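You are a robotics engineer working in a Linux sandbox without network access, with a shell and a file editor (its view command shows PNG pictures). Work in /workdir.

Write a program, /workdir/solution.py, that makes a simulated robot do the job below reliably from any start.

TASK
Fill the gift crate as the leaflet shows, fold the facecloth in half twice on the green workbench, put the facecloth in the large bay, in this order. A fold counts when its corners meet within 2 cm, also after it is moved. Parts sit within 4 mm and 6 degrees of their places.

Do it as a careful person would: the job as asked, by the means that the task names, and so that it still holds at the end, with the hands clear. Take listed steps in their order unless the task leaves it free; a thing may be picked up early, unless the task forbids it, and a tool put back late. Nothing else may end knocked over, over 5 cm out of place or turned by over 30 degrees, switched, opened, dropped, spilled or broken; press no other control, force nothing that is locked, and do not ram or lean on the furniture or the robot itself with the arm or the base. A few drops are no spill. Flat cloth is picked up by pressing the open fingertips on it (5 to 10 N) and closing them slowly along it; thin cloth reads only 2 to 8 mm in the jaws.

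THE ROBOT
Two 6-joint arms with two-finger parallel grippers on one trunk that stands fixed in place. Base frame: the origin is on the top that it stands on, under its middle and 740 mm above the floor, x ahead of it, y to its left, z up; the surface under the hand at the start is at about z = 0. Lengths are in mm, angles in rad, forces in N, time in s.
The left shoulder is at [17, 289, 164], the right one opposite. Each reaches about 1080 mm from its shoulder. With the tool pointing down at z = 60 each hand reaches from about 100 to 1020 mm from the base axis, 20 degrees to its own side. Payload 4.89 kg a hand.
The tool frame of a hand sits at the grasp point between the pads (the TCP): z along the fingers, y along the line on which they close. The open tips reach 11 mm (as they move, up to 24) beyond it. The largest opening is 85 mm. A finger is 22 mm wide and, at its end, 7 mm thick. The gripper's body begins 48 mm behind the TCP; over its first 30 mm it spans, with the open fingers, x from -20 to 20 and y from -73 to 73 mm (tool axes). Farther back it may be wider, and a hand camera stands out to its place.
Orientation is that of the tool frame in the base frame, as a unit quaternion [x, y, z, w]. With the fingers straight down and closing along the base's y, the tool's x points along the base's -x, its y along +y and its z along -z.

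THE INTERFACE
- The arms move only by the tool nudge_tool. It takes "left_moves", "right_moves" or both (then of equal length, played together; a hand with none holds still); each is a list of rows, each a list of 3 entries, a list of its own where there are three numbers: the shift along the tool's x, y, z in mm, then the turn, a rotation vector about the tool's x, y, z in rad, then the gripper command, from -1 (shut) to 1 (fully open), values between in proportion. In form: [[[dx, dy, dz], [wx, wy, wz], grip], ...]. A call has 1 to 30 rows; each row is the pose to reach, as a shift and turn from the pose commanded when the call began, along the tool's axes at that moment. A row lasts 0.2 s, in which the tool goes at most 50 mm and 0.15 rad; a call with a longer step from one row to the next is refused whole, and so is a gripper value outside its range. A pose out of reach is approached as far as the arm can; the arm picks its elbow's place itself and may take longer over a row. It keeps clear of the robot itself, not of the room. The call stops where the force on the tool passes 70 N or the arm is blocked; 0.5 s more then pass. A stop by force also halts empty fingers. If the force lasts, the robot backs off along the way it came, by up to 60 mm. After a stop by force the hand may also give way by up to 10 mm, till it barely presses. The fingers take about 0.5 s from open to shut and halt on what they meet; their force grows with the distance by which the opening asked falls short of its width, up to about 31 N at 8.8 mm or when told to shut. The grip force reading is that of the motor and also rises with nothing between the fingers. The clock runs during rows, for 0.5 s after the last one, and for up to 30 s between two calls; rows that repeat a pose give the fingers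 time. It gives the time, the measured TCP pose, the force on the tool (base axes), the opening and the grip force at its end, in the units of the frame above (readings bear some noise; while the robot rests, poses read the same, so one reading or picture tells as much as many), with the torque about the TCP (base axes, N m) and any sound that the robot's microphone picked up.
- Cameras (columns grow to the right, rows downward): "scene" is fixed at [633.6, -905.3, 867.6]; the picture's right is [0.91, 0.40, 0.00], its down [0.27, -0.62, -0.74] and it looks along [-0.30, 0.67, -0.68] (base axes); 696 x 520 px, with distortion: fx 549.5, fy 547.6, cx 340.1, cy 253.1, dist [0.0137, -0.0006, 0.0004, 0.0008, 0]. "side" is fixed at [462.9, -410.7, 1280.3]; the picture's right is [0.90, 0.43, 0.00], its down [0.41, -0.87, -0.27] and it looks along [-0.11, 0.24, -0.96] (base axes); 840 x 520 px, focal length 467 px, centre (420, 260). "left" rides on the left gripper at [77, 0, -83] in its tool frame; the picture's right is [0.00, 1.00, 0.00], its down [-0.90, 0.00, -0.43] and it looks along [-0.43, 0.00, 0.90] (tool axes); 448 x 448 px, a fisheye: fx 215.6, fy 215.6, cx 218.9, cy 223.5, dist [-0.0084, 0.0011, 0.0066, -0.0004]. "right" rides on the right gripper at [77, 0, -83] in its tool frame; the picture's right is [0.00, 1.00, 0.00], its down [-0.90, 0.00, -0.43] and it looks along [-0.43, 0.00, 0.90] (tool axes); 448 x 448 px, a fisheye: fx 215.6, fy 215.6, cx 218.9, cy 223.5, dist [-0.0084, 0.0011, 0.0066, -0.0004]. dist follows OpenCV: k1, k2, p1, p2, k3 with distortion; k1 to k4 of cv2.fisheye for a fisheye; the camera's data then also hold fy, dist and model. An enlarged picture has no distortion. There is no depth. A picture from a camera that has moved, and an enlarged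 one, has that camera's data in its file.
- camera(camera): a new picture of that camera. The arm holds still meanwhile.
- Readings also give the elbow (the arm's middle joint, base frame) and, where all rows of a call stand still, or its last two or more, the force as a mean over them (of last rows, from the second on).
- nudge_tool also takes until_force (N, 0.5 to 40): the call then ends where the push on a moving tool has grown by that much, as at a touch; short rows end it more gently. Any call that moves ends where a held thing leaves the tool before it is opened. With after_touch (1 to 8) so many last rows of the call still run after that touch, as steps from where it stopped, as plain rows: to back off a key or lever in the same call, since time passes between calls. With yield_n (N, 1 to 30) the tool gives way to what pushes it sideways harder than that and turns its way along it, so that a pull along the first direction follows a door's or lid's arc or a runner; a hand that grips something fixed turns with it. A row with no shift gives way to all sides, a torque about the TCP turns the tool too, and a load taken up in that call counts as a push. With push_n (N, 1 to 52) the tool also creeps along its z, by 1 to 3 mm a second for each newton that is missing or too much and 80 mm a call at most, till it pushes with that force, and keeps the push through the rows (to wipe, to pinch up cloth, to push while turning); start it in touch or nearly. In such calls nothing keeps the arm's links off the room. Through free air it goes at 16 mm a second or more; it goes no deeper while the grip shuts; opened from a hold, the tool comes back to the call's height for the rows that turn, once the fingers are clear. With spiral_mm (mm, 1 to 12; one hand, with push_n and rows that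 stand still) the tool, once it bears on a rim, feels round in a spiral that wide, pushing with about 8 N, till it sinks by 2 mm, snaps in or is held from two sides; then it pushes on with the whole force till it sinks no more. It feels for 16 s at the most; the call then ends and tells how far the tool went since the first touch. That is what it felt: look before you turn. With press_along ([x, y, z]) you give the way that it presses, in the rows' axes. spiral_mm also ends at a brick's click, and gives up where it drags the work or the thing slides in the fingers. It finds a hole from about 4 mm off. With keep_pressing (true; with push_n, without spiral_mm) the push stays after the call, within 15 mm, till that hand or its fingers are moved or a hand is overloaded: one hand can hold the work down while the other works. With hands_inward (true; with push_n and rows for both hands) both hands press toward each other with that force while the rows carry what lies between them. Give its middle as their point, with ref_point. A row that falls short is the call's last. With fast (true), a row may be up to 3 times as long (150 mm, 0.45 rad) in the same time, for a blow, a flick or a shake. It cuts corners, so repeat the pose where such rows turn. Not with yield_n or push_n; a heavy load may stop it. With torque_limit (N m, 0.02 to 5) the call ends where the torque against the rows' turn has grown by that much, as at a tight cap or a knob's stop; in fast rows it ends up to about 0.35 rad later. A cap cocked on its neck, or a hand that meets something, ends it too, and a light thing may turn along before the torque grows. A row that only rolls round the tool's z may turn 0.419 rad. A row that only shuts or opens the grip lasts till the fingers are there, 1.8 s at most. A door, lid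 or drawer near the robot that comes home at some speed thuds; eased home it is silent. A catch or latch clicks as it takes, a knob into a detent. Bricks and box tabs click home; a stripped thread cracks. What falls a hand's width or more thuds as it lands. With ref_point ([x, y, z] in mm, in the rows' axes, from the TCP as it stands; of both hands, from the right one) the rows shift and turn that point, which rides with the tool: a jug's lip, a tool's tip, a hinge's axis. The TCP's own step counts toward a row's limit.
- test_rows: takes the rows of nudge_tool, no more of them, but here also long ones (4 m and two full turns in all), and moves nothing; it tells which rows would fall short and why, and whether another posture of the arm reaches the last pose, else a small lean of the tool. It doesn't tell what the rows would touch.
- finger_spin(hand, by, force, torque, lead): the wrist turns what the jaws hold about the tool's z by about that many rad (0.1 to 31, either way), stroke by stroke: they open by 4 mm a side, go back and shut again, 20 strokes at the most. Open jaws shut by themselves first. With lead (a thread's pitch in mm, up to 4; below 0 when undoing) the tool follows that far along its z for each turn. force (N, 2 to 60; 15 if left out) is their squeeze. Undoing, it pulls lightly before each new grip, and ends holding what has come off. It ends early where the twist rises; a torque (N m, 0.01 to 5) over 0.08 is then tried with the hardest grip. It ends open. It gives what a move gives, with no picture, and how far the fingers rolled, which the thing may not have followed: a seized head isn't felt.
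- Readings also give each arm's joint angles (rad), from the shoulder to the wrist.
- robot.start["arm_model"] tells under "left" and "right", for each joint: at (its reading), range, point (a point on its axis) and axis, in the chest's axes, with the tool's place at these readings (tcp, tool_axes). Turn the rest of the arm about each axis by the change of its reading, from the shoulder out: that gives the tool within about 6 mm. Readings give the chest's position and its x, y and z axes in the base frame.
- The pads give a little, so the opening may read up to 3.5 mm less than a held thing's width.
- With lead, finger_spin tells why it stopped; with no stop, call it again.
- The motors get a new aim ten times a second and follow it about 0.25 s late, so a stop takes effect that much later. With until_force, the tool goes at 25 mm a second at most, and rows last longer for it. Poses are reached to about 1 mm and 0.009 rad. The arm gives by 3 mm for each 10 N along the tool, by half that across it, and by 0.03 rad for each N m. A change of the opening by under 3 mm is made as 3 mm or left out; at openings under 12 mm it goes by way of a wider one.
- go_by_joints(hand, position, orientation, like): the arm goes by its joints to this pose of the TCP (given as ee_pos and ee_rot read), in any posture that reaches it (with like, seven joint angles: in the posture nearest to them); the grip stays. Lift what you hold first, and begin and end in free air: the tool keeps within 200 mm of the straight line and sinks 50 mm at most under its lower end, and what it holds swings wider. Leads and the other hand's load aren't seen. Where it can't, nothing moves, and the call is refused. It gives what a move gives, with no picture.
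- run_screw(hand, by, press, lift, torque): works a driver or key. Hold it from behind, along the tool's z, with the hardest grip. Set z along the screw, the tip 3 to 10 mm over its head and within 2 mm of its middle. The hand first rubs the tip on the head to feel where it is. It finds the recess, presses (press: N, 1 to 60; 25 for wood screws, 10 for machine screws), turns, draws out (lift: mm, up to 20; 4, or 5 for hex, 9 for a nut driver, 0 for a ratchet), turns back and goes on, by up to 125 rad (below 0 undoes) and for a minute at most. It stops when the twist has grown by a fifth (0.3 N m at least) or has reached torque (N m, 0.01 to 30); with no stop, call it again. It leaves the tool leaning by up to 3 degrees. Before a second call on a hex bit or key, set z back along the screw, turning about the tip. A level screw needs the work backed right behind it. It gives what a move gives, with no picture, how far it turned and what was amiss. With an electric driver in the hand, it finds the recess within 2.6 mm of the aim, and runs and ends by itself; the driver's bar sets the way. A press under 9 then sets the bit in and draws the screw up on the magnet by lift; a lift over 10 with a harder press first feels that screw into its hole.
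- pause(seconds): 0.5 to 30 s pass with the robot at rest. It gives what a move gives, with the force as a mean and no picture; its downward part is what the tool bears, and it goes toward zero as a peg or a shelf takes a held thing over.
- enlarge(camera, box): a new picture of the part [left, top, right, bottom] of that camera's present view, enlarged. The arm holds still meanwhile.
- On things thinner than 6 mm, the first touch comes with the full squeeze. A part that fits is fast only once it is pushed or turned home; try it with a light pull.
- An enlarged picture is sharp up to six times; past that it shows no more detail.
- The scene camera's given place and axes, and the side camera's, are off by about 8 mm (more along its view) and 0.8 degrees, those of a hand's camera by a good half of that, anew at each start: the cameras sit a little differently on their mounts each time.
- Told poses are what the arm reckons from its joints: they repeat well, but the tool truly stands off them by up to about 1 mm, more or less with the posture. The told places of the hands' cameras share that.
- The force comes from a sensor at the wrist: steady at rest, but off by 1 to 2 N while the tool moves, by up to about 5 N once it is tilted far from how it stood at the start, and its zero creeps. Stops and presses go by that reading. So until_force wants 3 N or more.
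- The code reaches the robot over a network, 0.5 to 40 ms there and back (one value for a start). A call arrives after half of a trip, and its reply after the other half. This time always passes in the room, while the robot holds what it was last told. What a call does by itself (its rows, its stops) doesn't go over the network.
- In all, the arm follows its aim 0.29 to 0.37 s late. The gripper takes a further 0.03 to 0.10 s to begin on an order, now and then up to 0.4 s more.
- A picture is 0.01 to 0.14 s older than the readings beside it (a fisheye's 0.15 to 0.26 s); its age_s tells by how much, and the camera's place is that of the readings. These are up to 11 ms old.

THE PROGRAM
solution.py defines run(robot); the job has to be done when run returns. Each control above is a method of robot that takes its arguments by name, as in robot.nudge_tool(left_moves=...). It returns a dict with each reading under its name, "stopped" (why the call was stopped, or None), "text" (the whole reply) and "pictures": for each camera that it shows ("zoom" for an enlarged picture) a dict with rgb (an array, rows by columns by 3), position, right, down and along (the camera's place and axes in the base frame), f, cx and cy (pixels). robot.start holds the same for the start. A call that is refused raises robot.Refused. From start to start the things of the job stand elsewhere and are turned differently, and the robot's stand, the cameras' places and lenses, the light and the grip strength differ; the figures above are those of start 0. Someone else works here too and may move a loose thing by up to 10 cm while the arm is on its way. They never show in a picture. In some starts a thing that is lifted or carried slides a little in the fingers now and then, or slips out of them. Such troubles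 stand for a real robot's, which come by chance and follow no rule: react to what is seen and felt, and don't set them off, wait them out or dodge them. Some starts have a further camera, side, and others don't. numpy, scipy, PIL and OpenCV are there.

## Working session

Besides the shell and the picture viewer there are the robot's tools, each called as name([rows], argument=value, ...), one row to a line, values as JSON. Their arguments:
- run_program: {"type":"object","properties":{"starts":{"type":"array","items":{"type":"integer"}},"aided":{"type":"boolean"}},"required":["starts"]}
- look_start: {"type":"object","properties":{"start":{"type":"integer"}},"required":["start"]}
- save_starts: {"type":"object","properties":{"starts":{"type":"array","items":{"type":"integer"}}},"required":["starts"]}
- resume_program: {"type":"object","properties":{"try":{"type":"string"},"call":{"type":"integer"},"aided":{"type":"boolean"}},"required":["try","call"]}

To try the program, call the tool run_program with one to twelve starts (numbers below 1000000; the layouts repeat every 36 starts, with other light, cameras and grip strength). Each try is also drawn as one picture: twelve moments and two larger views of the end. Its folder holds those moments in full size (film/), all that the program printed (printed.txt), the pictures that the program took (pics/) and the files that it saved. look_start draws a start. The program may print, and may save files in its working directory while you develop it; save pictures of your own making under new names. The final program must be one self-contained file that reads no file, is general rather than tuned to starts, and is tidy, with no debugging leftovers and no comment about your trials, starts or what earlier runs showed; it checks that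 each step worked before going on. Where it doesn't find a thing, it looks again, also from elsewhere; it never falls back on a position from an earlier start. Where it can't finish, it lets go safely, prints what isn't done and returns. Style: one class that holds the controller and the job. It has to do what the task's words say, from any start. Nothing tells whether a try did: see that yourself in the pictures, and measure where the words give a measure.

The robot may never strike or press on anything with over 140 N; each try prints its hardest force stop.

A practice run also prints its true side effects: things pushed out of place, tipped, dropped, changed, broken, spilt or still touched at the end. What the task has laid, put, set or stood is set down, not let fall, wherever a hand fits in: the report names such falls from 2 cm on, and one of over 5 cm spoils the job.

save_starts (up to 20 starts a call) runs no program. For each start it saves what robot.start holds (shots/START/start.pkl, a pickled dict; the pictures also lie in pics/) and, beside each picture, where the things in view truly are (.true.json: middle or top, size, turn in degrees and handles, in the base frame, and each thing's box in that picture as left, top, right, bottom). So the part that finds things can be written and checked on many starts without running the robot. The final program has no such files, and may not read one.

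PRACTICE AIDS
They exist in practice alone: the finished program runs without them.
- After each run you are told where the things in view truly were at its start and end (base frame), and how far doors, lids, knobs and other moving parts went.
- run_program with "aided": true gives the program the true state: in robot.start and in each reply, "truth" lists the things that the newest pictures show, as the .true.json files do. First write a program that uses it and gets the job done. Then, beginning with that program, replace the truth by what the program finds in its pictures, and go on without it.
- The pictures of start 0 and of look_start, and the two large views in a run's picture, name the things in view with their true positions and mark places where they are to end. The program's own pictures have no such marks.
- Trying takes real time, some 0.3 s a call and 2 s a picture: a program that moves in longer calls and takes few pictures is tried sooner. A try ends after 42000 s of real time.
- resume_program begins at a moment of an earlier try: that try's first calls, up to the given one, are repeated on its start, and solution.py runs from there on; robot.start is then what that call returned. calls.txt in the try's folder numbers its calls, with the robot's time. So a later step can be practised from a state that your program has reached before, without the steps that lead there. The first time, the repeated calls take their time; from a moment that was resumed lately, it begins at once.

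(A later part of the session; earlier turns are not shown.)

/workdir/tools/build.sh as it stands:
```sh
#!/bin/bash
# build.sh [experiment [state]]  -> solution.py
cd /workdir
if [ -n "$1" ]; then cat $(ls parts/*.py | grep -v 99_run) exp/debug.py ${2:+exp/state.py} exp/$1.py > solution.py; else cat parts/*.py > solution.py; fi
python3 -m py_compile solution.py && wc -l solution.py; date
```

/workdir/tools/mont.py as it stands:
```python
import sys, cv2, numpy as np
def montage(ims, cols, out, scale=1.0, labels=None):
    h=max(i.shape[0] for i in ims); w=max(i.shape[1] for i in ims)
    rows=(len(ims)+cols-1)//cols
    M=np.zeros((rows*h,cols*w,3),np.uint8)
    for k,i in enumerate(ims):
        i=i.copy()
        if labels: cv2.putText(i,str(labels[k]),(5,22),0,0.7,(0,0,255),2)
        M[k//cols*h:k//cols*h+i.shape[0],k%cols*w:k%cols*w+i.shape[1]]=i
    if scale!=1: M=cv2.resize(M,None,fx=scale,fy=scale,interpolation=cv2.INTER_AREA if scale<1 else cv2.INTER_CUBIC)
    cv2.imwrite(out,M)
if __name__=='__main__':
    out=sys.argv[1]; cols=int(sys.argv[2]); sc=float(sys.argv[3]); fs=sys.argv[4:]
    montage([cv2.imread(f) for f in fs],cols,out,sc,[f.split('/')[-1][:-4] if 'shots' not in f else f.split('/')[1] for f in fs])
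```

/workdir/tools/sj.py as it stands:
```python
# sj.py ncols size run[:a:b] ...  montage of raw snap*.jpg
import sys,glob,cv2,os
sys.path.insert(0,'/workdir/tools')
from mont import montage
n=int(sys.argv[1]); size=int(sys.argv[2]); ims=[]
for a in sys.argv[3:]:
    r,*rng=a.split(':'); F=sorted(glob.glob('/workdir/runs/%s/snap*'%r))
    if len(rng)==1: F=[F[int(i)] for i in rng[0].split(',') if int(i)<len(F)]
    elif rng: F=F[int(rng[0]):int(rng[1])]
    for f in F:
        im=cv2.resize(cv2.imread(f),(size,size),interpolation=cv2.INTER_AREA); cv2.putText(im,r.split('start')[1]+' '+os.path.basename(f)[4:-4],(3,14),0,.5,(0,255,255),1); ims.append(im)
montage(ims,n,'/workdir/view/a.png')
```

View /workdir/view/a.png

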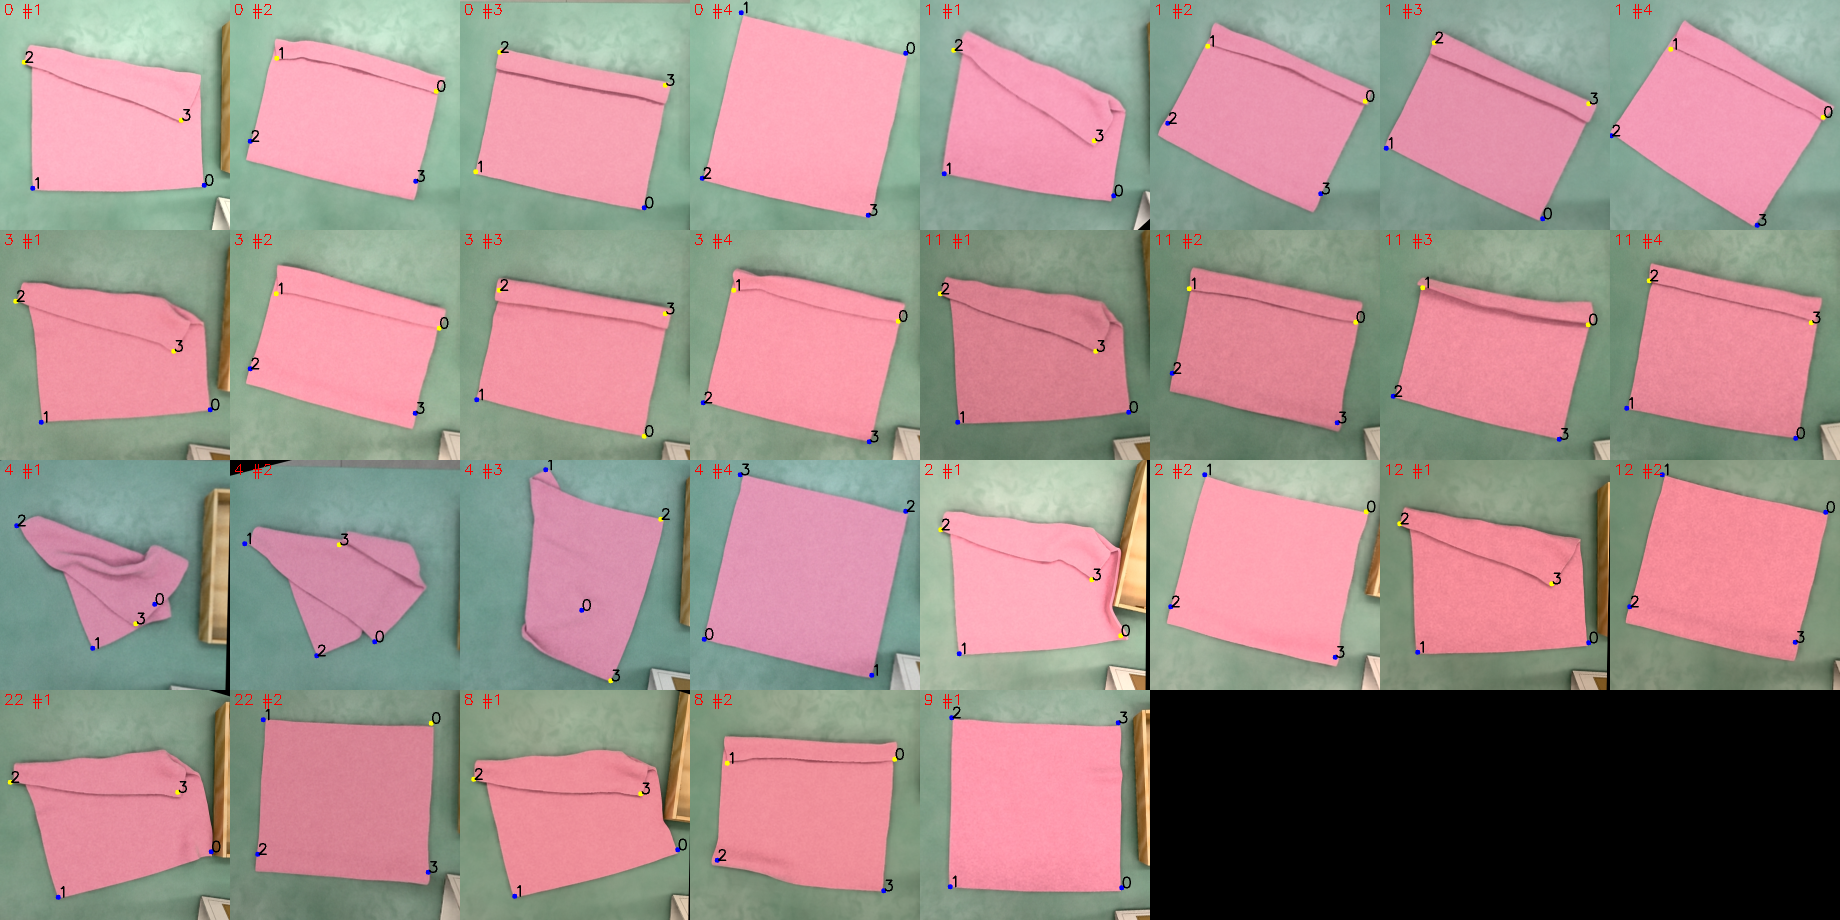

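```bash
cd /workdir && sed -i 's/(line, .75 \* L, .52 \* L, -.9), (line, L + 5, .4 \* L, -1.3), (line, L + 22, .4 \* L, -1.3), (line, L + 28, 26, -.8)/(line, .72 * L, .58 * L, -.8), (line, .88 * L, 62, -1.3), (line, .88 * L + 18, 62, -1.3), (line, L + 20, 26, -.8)/' exp/c15.py && grep -c "62, -1.3" exp/c15.py && tools/build.sh c15 state && rm -f view/a.png
```

```text
1
1999 solution.py
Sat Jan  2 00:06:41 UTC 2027
```

resume_program(try="037_start0", call=118, aided=true)

```text
start 0: the program ran to its end; ended at 316 s after 30 calls; force stops 0; side effects: none; picture: runs/039_start0/film.png
truly, at the start (base frame, mm): pine gift crate middle [515.0, -50.0, 20.0], turned 90.0 degrees; long divider middle [558.0, -242.0, 26.0], turned -179.0 degrees; short divider middle [599.0, -290.0, 26.0], turned 90.0 degrees; short divider middle [533.0, -290.0, 26.0], turned 90.0 degrees; short divider middle [467.0, -290.0, 26.0], turned 90.0 degrees; short divider middle [401.0, -290.0, 26.0], turned 90.0 degrees; pink serum bottle middle [607.0, -397.0, 50.0], turned -24.0 degrees; teal toner flask middle [308.0, -471.0, 48.0], turned 42.0 degrees; orange sun lotion bottle middle [299.0, -379.0, 43.0], turned -149.0 degrees; purple night cream jar middle [397.0, -500.0, 21.0], turned -3.0 degrees; blue cleanser bottle middle [550.0, -360.0, 47.0], turned 180.0 degrees; facecloth middle [432.0, 234.0, 25.0], its own corners [[378.0, 186.0, 3.0], [482.0, 209.0, 3.0], [506.0, 363.0, 3.0], [335.0, 197.0, 4.0]], 29% lying open; green workbench top [300.0, 30.0, 0.0], turned 90.0 degrees; large bay top [542.0, -50.0, 5.0], turned 90.0 degrees; board of gift parts middle [500.0, -330.0, 8.0], turned 90.0 degrees; gift set leaflet middle [212.0, -105.0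, 133.0], turned 80.0 degrees
truly, at the end (base frame, mm): pine gift crate middle [515.0, -50.0, 20.0], turned 90.0 degrees; long divider middle [558.0, -242.0, 26.0], turned -179.0 degrees; short divider middle [599.0, -290.0, 26.0], turned 90.0 degrees; short divider middle [533.0, -290.0, 26.0], turned 90.0 degrees; short divider middle [467.0, -290.0, 26.0], turned 90.0 degrees; short divider middle [401.0, -290.0, 26.0], turned 90.0 degrees; pink serum bottle middle [607.0, -397.0, 50.0], turned -24.0 degrees; teal toner flask middle [308.0, -471.0, 48.0], turned 42.0 degrees; orange sun lotion bottle middle [299.0, -379.0, 43.0], turned -149.0 degrees; purple night cream jar middle [397.0, -500.0, 21.0], turned -3.0 degrees; blue cleanser bottle middle [550.0, -360.0, 47.0], turned 180.0 degrees; facecloth middle [480.0, 333.0, 13.0], its own corners [[413.0, 250.0, 9.0], [411.0, 259.0, 4.0], [395.0, 298.0, 5.0], [404.0, 272.0, 15.0]], 28% lying open; green workbench top [300.0, 30.0, 0.0], turned 90.0 degrees; large bay top [542.0, -50.0, 5.0], turned 90.0 degrees; gift set leaflet middle [212.0, -105.0, 133.0], turned 80.0 degrees; board of gift parts middle [500.0, -330.0, 8.0], turned 90.0 degrees
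```

```bash
cd /workdir && R=$(ls -t runs | head -1); echo $R; grep "CLOTH\|shut\|Error" runs/$R/log.txt | sed 's/v[0-9]* call [0-9]* t [0-9.]*//' | cut -c1-130; cd tools; python3 sj.py 4 400 $R
```

```text
039_start0
CLOTH see  [[320,176,4],[360,471,3],[361,473,8],[311,186,5]] 0.51 24.0
 shut [405.0, 316.2, 30.2, 0.0, 0.0, -0.17] 8.5 [0.7, 0.5, 5.9]
CLOTH snap pinch  [[327,200,3],[357,447,3],[358,449,9],[318,210,5]] 0.41 45.0
CLOTH snap lead  [[333,248,3],[343,395,3],[344,397,8],[323,256,4]] 0.26 117.0
CLOTH snap lead  [[347,322,19],[349,337,15],[336,354,35],[337,311,29]] 0.09 175.0
CLOTH snap lead  [[402,238,19],[401,244,15],[389,263,35],[392,233,29]] 0.09 176.0
CLOTH snap lead  [[399,235,4],[399,243,3],[387,263,21],[389,229,14]] 0.09 161.0
CLOTH snap lead  [[399,237,6],[399,247,3],[392,288,3],[391,233,8]] 0.17 125.0
CLOTH snap lead  [[403,237,7],[402,247,3],[391,288,5],[396,240,12]] 0.23 91.0
CLOTH snap lead  [[409,236,9],[407,246,3],[392,286,6],[400,255,13]] 0.24 75.0
CLOTH snap lead  [[412,250,9],[411,260,4],[395,299,6],[404,272,13]] 0.25 73.0
CLOTH snap lead  [[413,250,9],[411,259,4],[395,298,5],[404,272,15]] 0.27 46.0
CLOTH snap open  [[413,250,9],[411,259,4],[395,298,5],[404,272,14]] 0.28 37.0
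CLOTH see  [[413,250,9],[411,259,4],[395,298,5],[404,272,15]] 0.28 37.0
```

View /workdir/view/a.png

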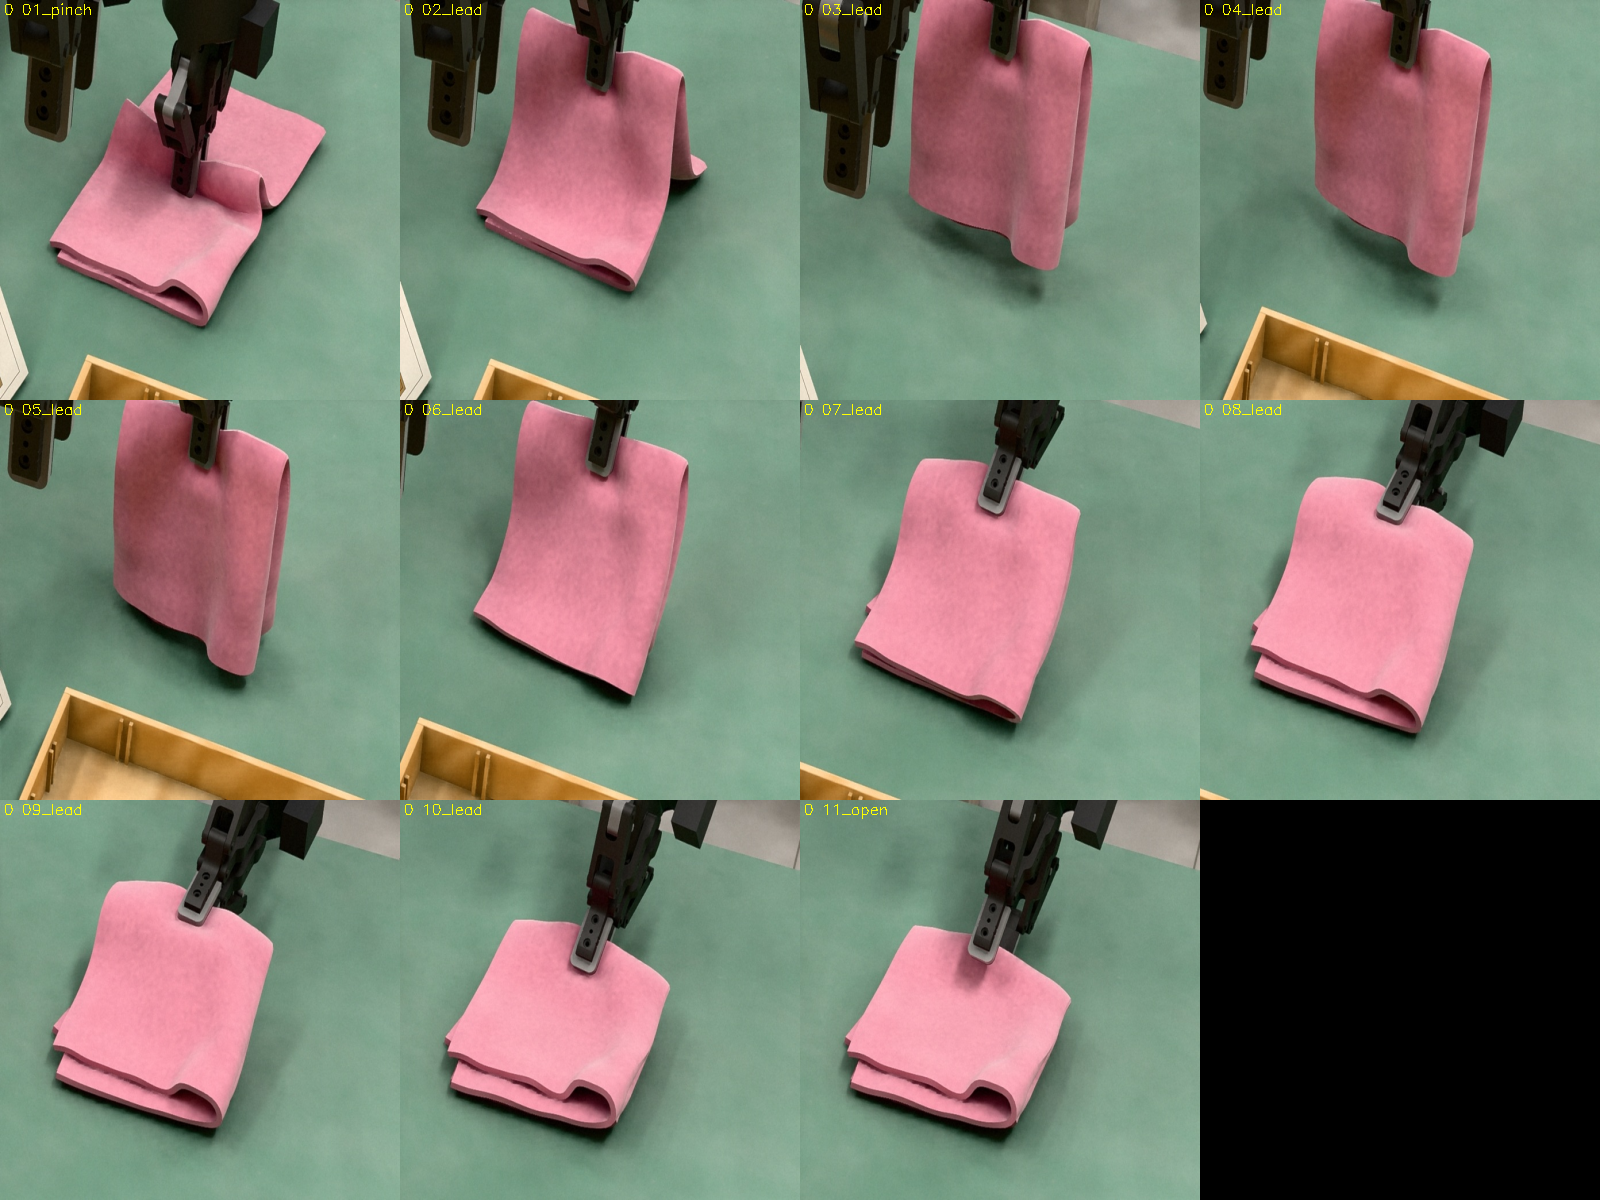

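```bash
cd /workdir; for r in 037_start11 037_start0; do echo == $r; sed -n '/STAGE packet/,$p' runs/$r/log.txt | grep "CLOTH\|jaws" | grep -v "report" | sed 's/v[0-9]* call [0-9]* t [0-9.]*//' | cut -c1-110; done; cd tools; python3 sj.py 5 330 037_start0:12:22
```

```text
== 037_start11
CLOTH see  [[328,219,20],[332,232,3],[332,209,8],[336,206,13]] 0.26 37.0
  jaws 158 [408.0, 292.4, 31.1, -0.25, 0.04, -0.15] [-0.7, 4.0, 16.2] 14.0
CLOTH snap jaws  [[327,215,20],[331,226,3],[331,203,8],[334,201,13]] 0.21 48.0
CLOTH snap lead  [[321,225,15],[329,240,4],[328,217,3],[330,213,8]] 0.18 105.0
CLOTH snap lead  [[477,-211,128],[490,-182,107],[488,-194,104],[488,-201,107]] 0.11 243.0
CLOTH snap lead  [[482,-212,42],[489,-192,8],[484,-204,9],[490,-206,14]] 0.13 142.0
CLOTH snap lead  [[473,-164,24],[480,-165,8],[474,-179,12],[483,-181,16]] 0.2 95.0
CLOTH snap lead  [[473,-161,26],[481,-162,8],[476,-176,15],[485,-177,19]] 0.22 67.0
CLOTH snap open  [[472,-162,25],[481,-162,8],[476,-176,15],[485,-177,19]] 0.24 64.0
CLOTH see  [[472,-161,25],[481,-162,8],[475,-176,15],[485,-177,19]] 0.26 43.0
== 037_start0
CLOTH see  [[406,233,13],[402,245,8],[395,267,4],[390,259,14]] 0.27 36.0
  jaws 144 [476.5, 331.2, 30.7, -0.26, 0.05, -0.22] [0.9, 3.7, 15.0] 15.0
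CLOTH snap jaws  [[399,232,13],[395,242,8],[389,265,4],[384,258,14]] 0.22 40.0
CLOTH snap lead  [[397,236,8],[394,247,4],[389,271,5],[383,263,10]] 0.2 98.0
CLOTH snap lead  [[493,-143,89],[487,-134,92],[489,-99,106],[476,-140,113]] 0.1 239.0
CLOTH snap lead  [[495,-147,8],[492,-133,8],[493,-102,8],[483,-143,17]] 0.11 141.0
CLOTH snap lead  [[493,-148,13],[484,-138,8],[474,-104,10],[471,-127,12]] 0.21 93.0
CLOTH snap lead  [[492,-142,15],[486,-135,11],[472,-102,9],[471,-121,17]] 0.22 59.0
CLOTH snap open  [[491,-143,15],[484,-136,11],[471,-103,9],[469,-123,16]] 0.24 56.0
CLOTH see  [[490,-142,15],[484,-136,11],[471,-103,9],[469,-121,16]] 0.26 44.0
```

View /workdir/view/a.png

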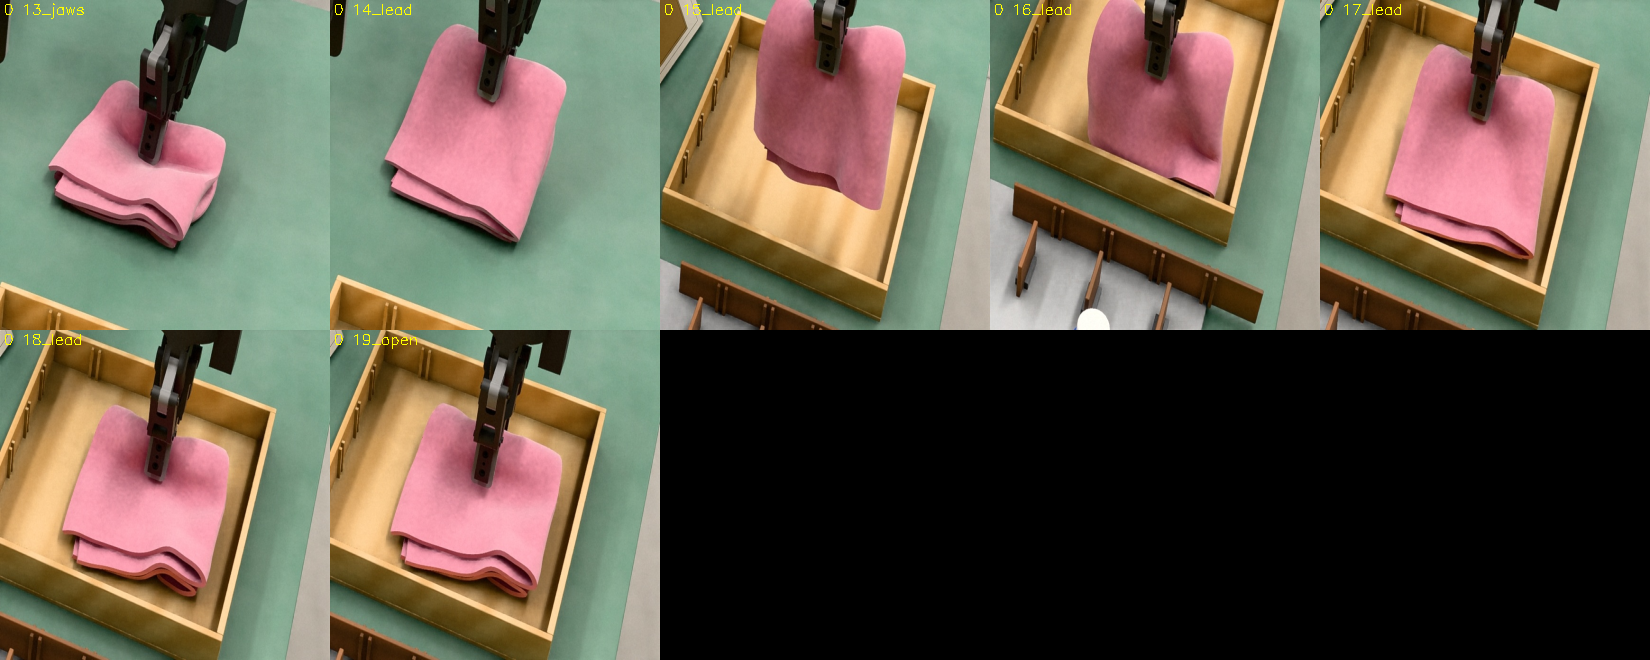

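```bash
cd /workdir; wc -l parts/*.py exp/*.py
```

```text
    75 parts/00_head.py
   328 parts/10_motion.py
   117 parts/20_camera.py
   175 parts/25_fit.py
   160 parts/27_find.py
   149 parts/30_scene.py
   431 parts/35_parts.py
   389 parts/40_cloth.py
    23 parts/90_job.py
    73 exp/c1.py
    11 exp/c10.py
     9 exp/c11.py
    34 exp/c12.py
    39 exp/c13.py
    31 exp/c14.py
    18 exp/c15.py
    22 exp/c2.py
    14 exp/c3.py
    10 exp/c4.py
    22 exp/c5.py
    13 exp/c6.py
    10 exp/c7.py
    35 exp/c8.py
    17 exp/c9.py
    52 exp/d1.py
   132 exp/debug.py
     9 exp/e1.py
    15 exp/e2.py
     7 exp/e3.py
    16 exp/e4.py
    94 exp/lib0.py
     2 exp/state.py
     2 exp/state_020_90.py
  2534 total
```

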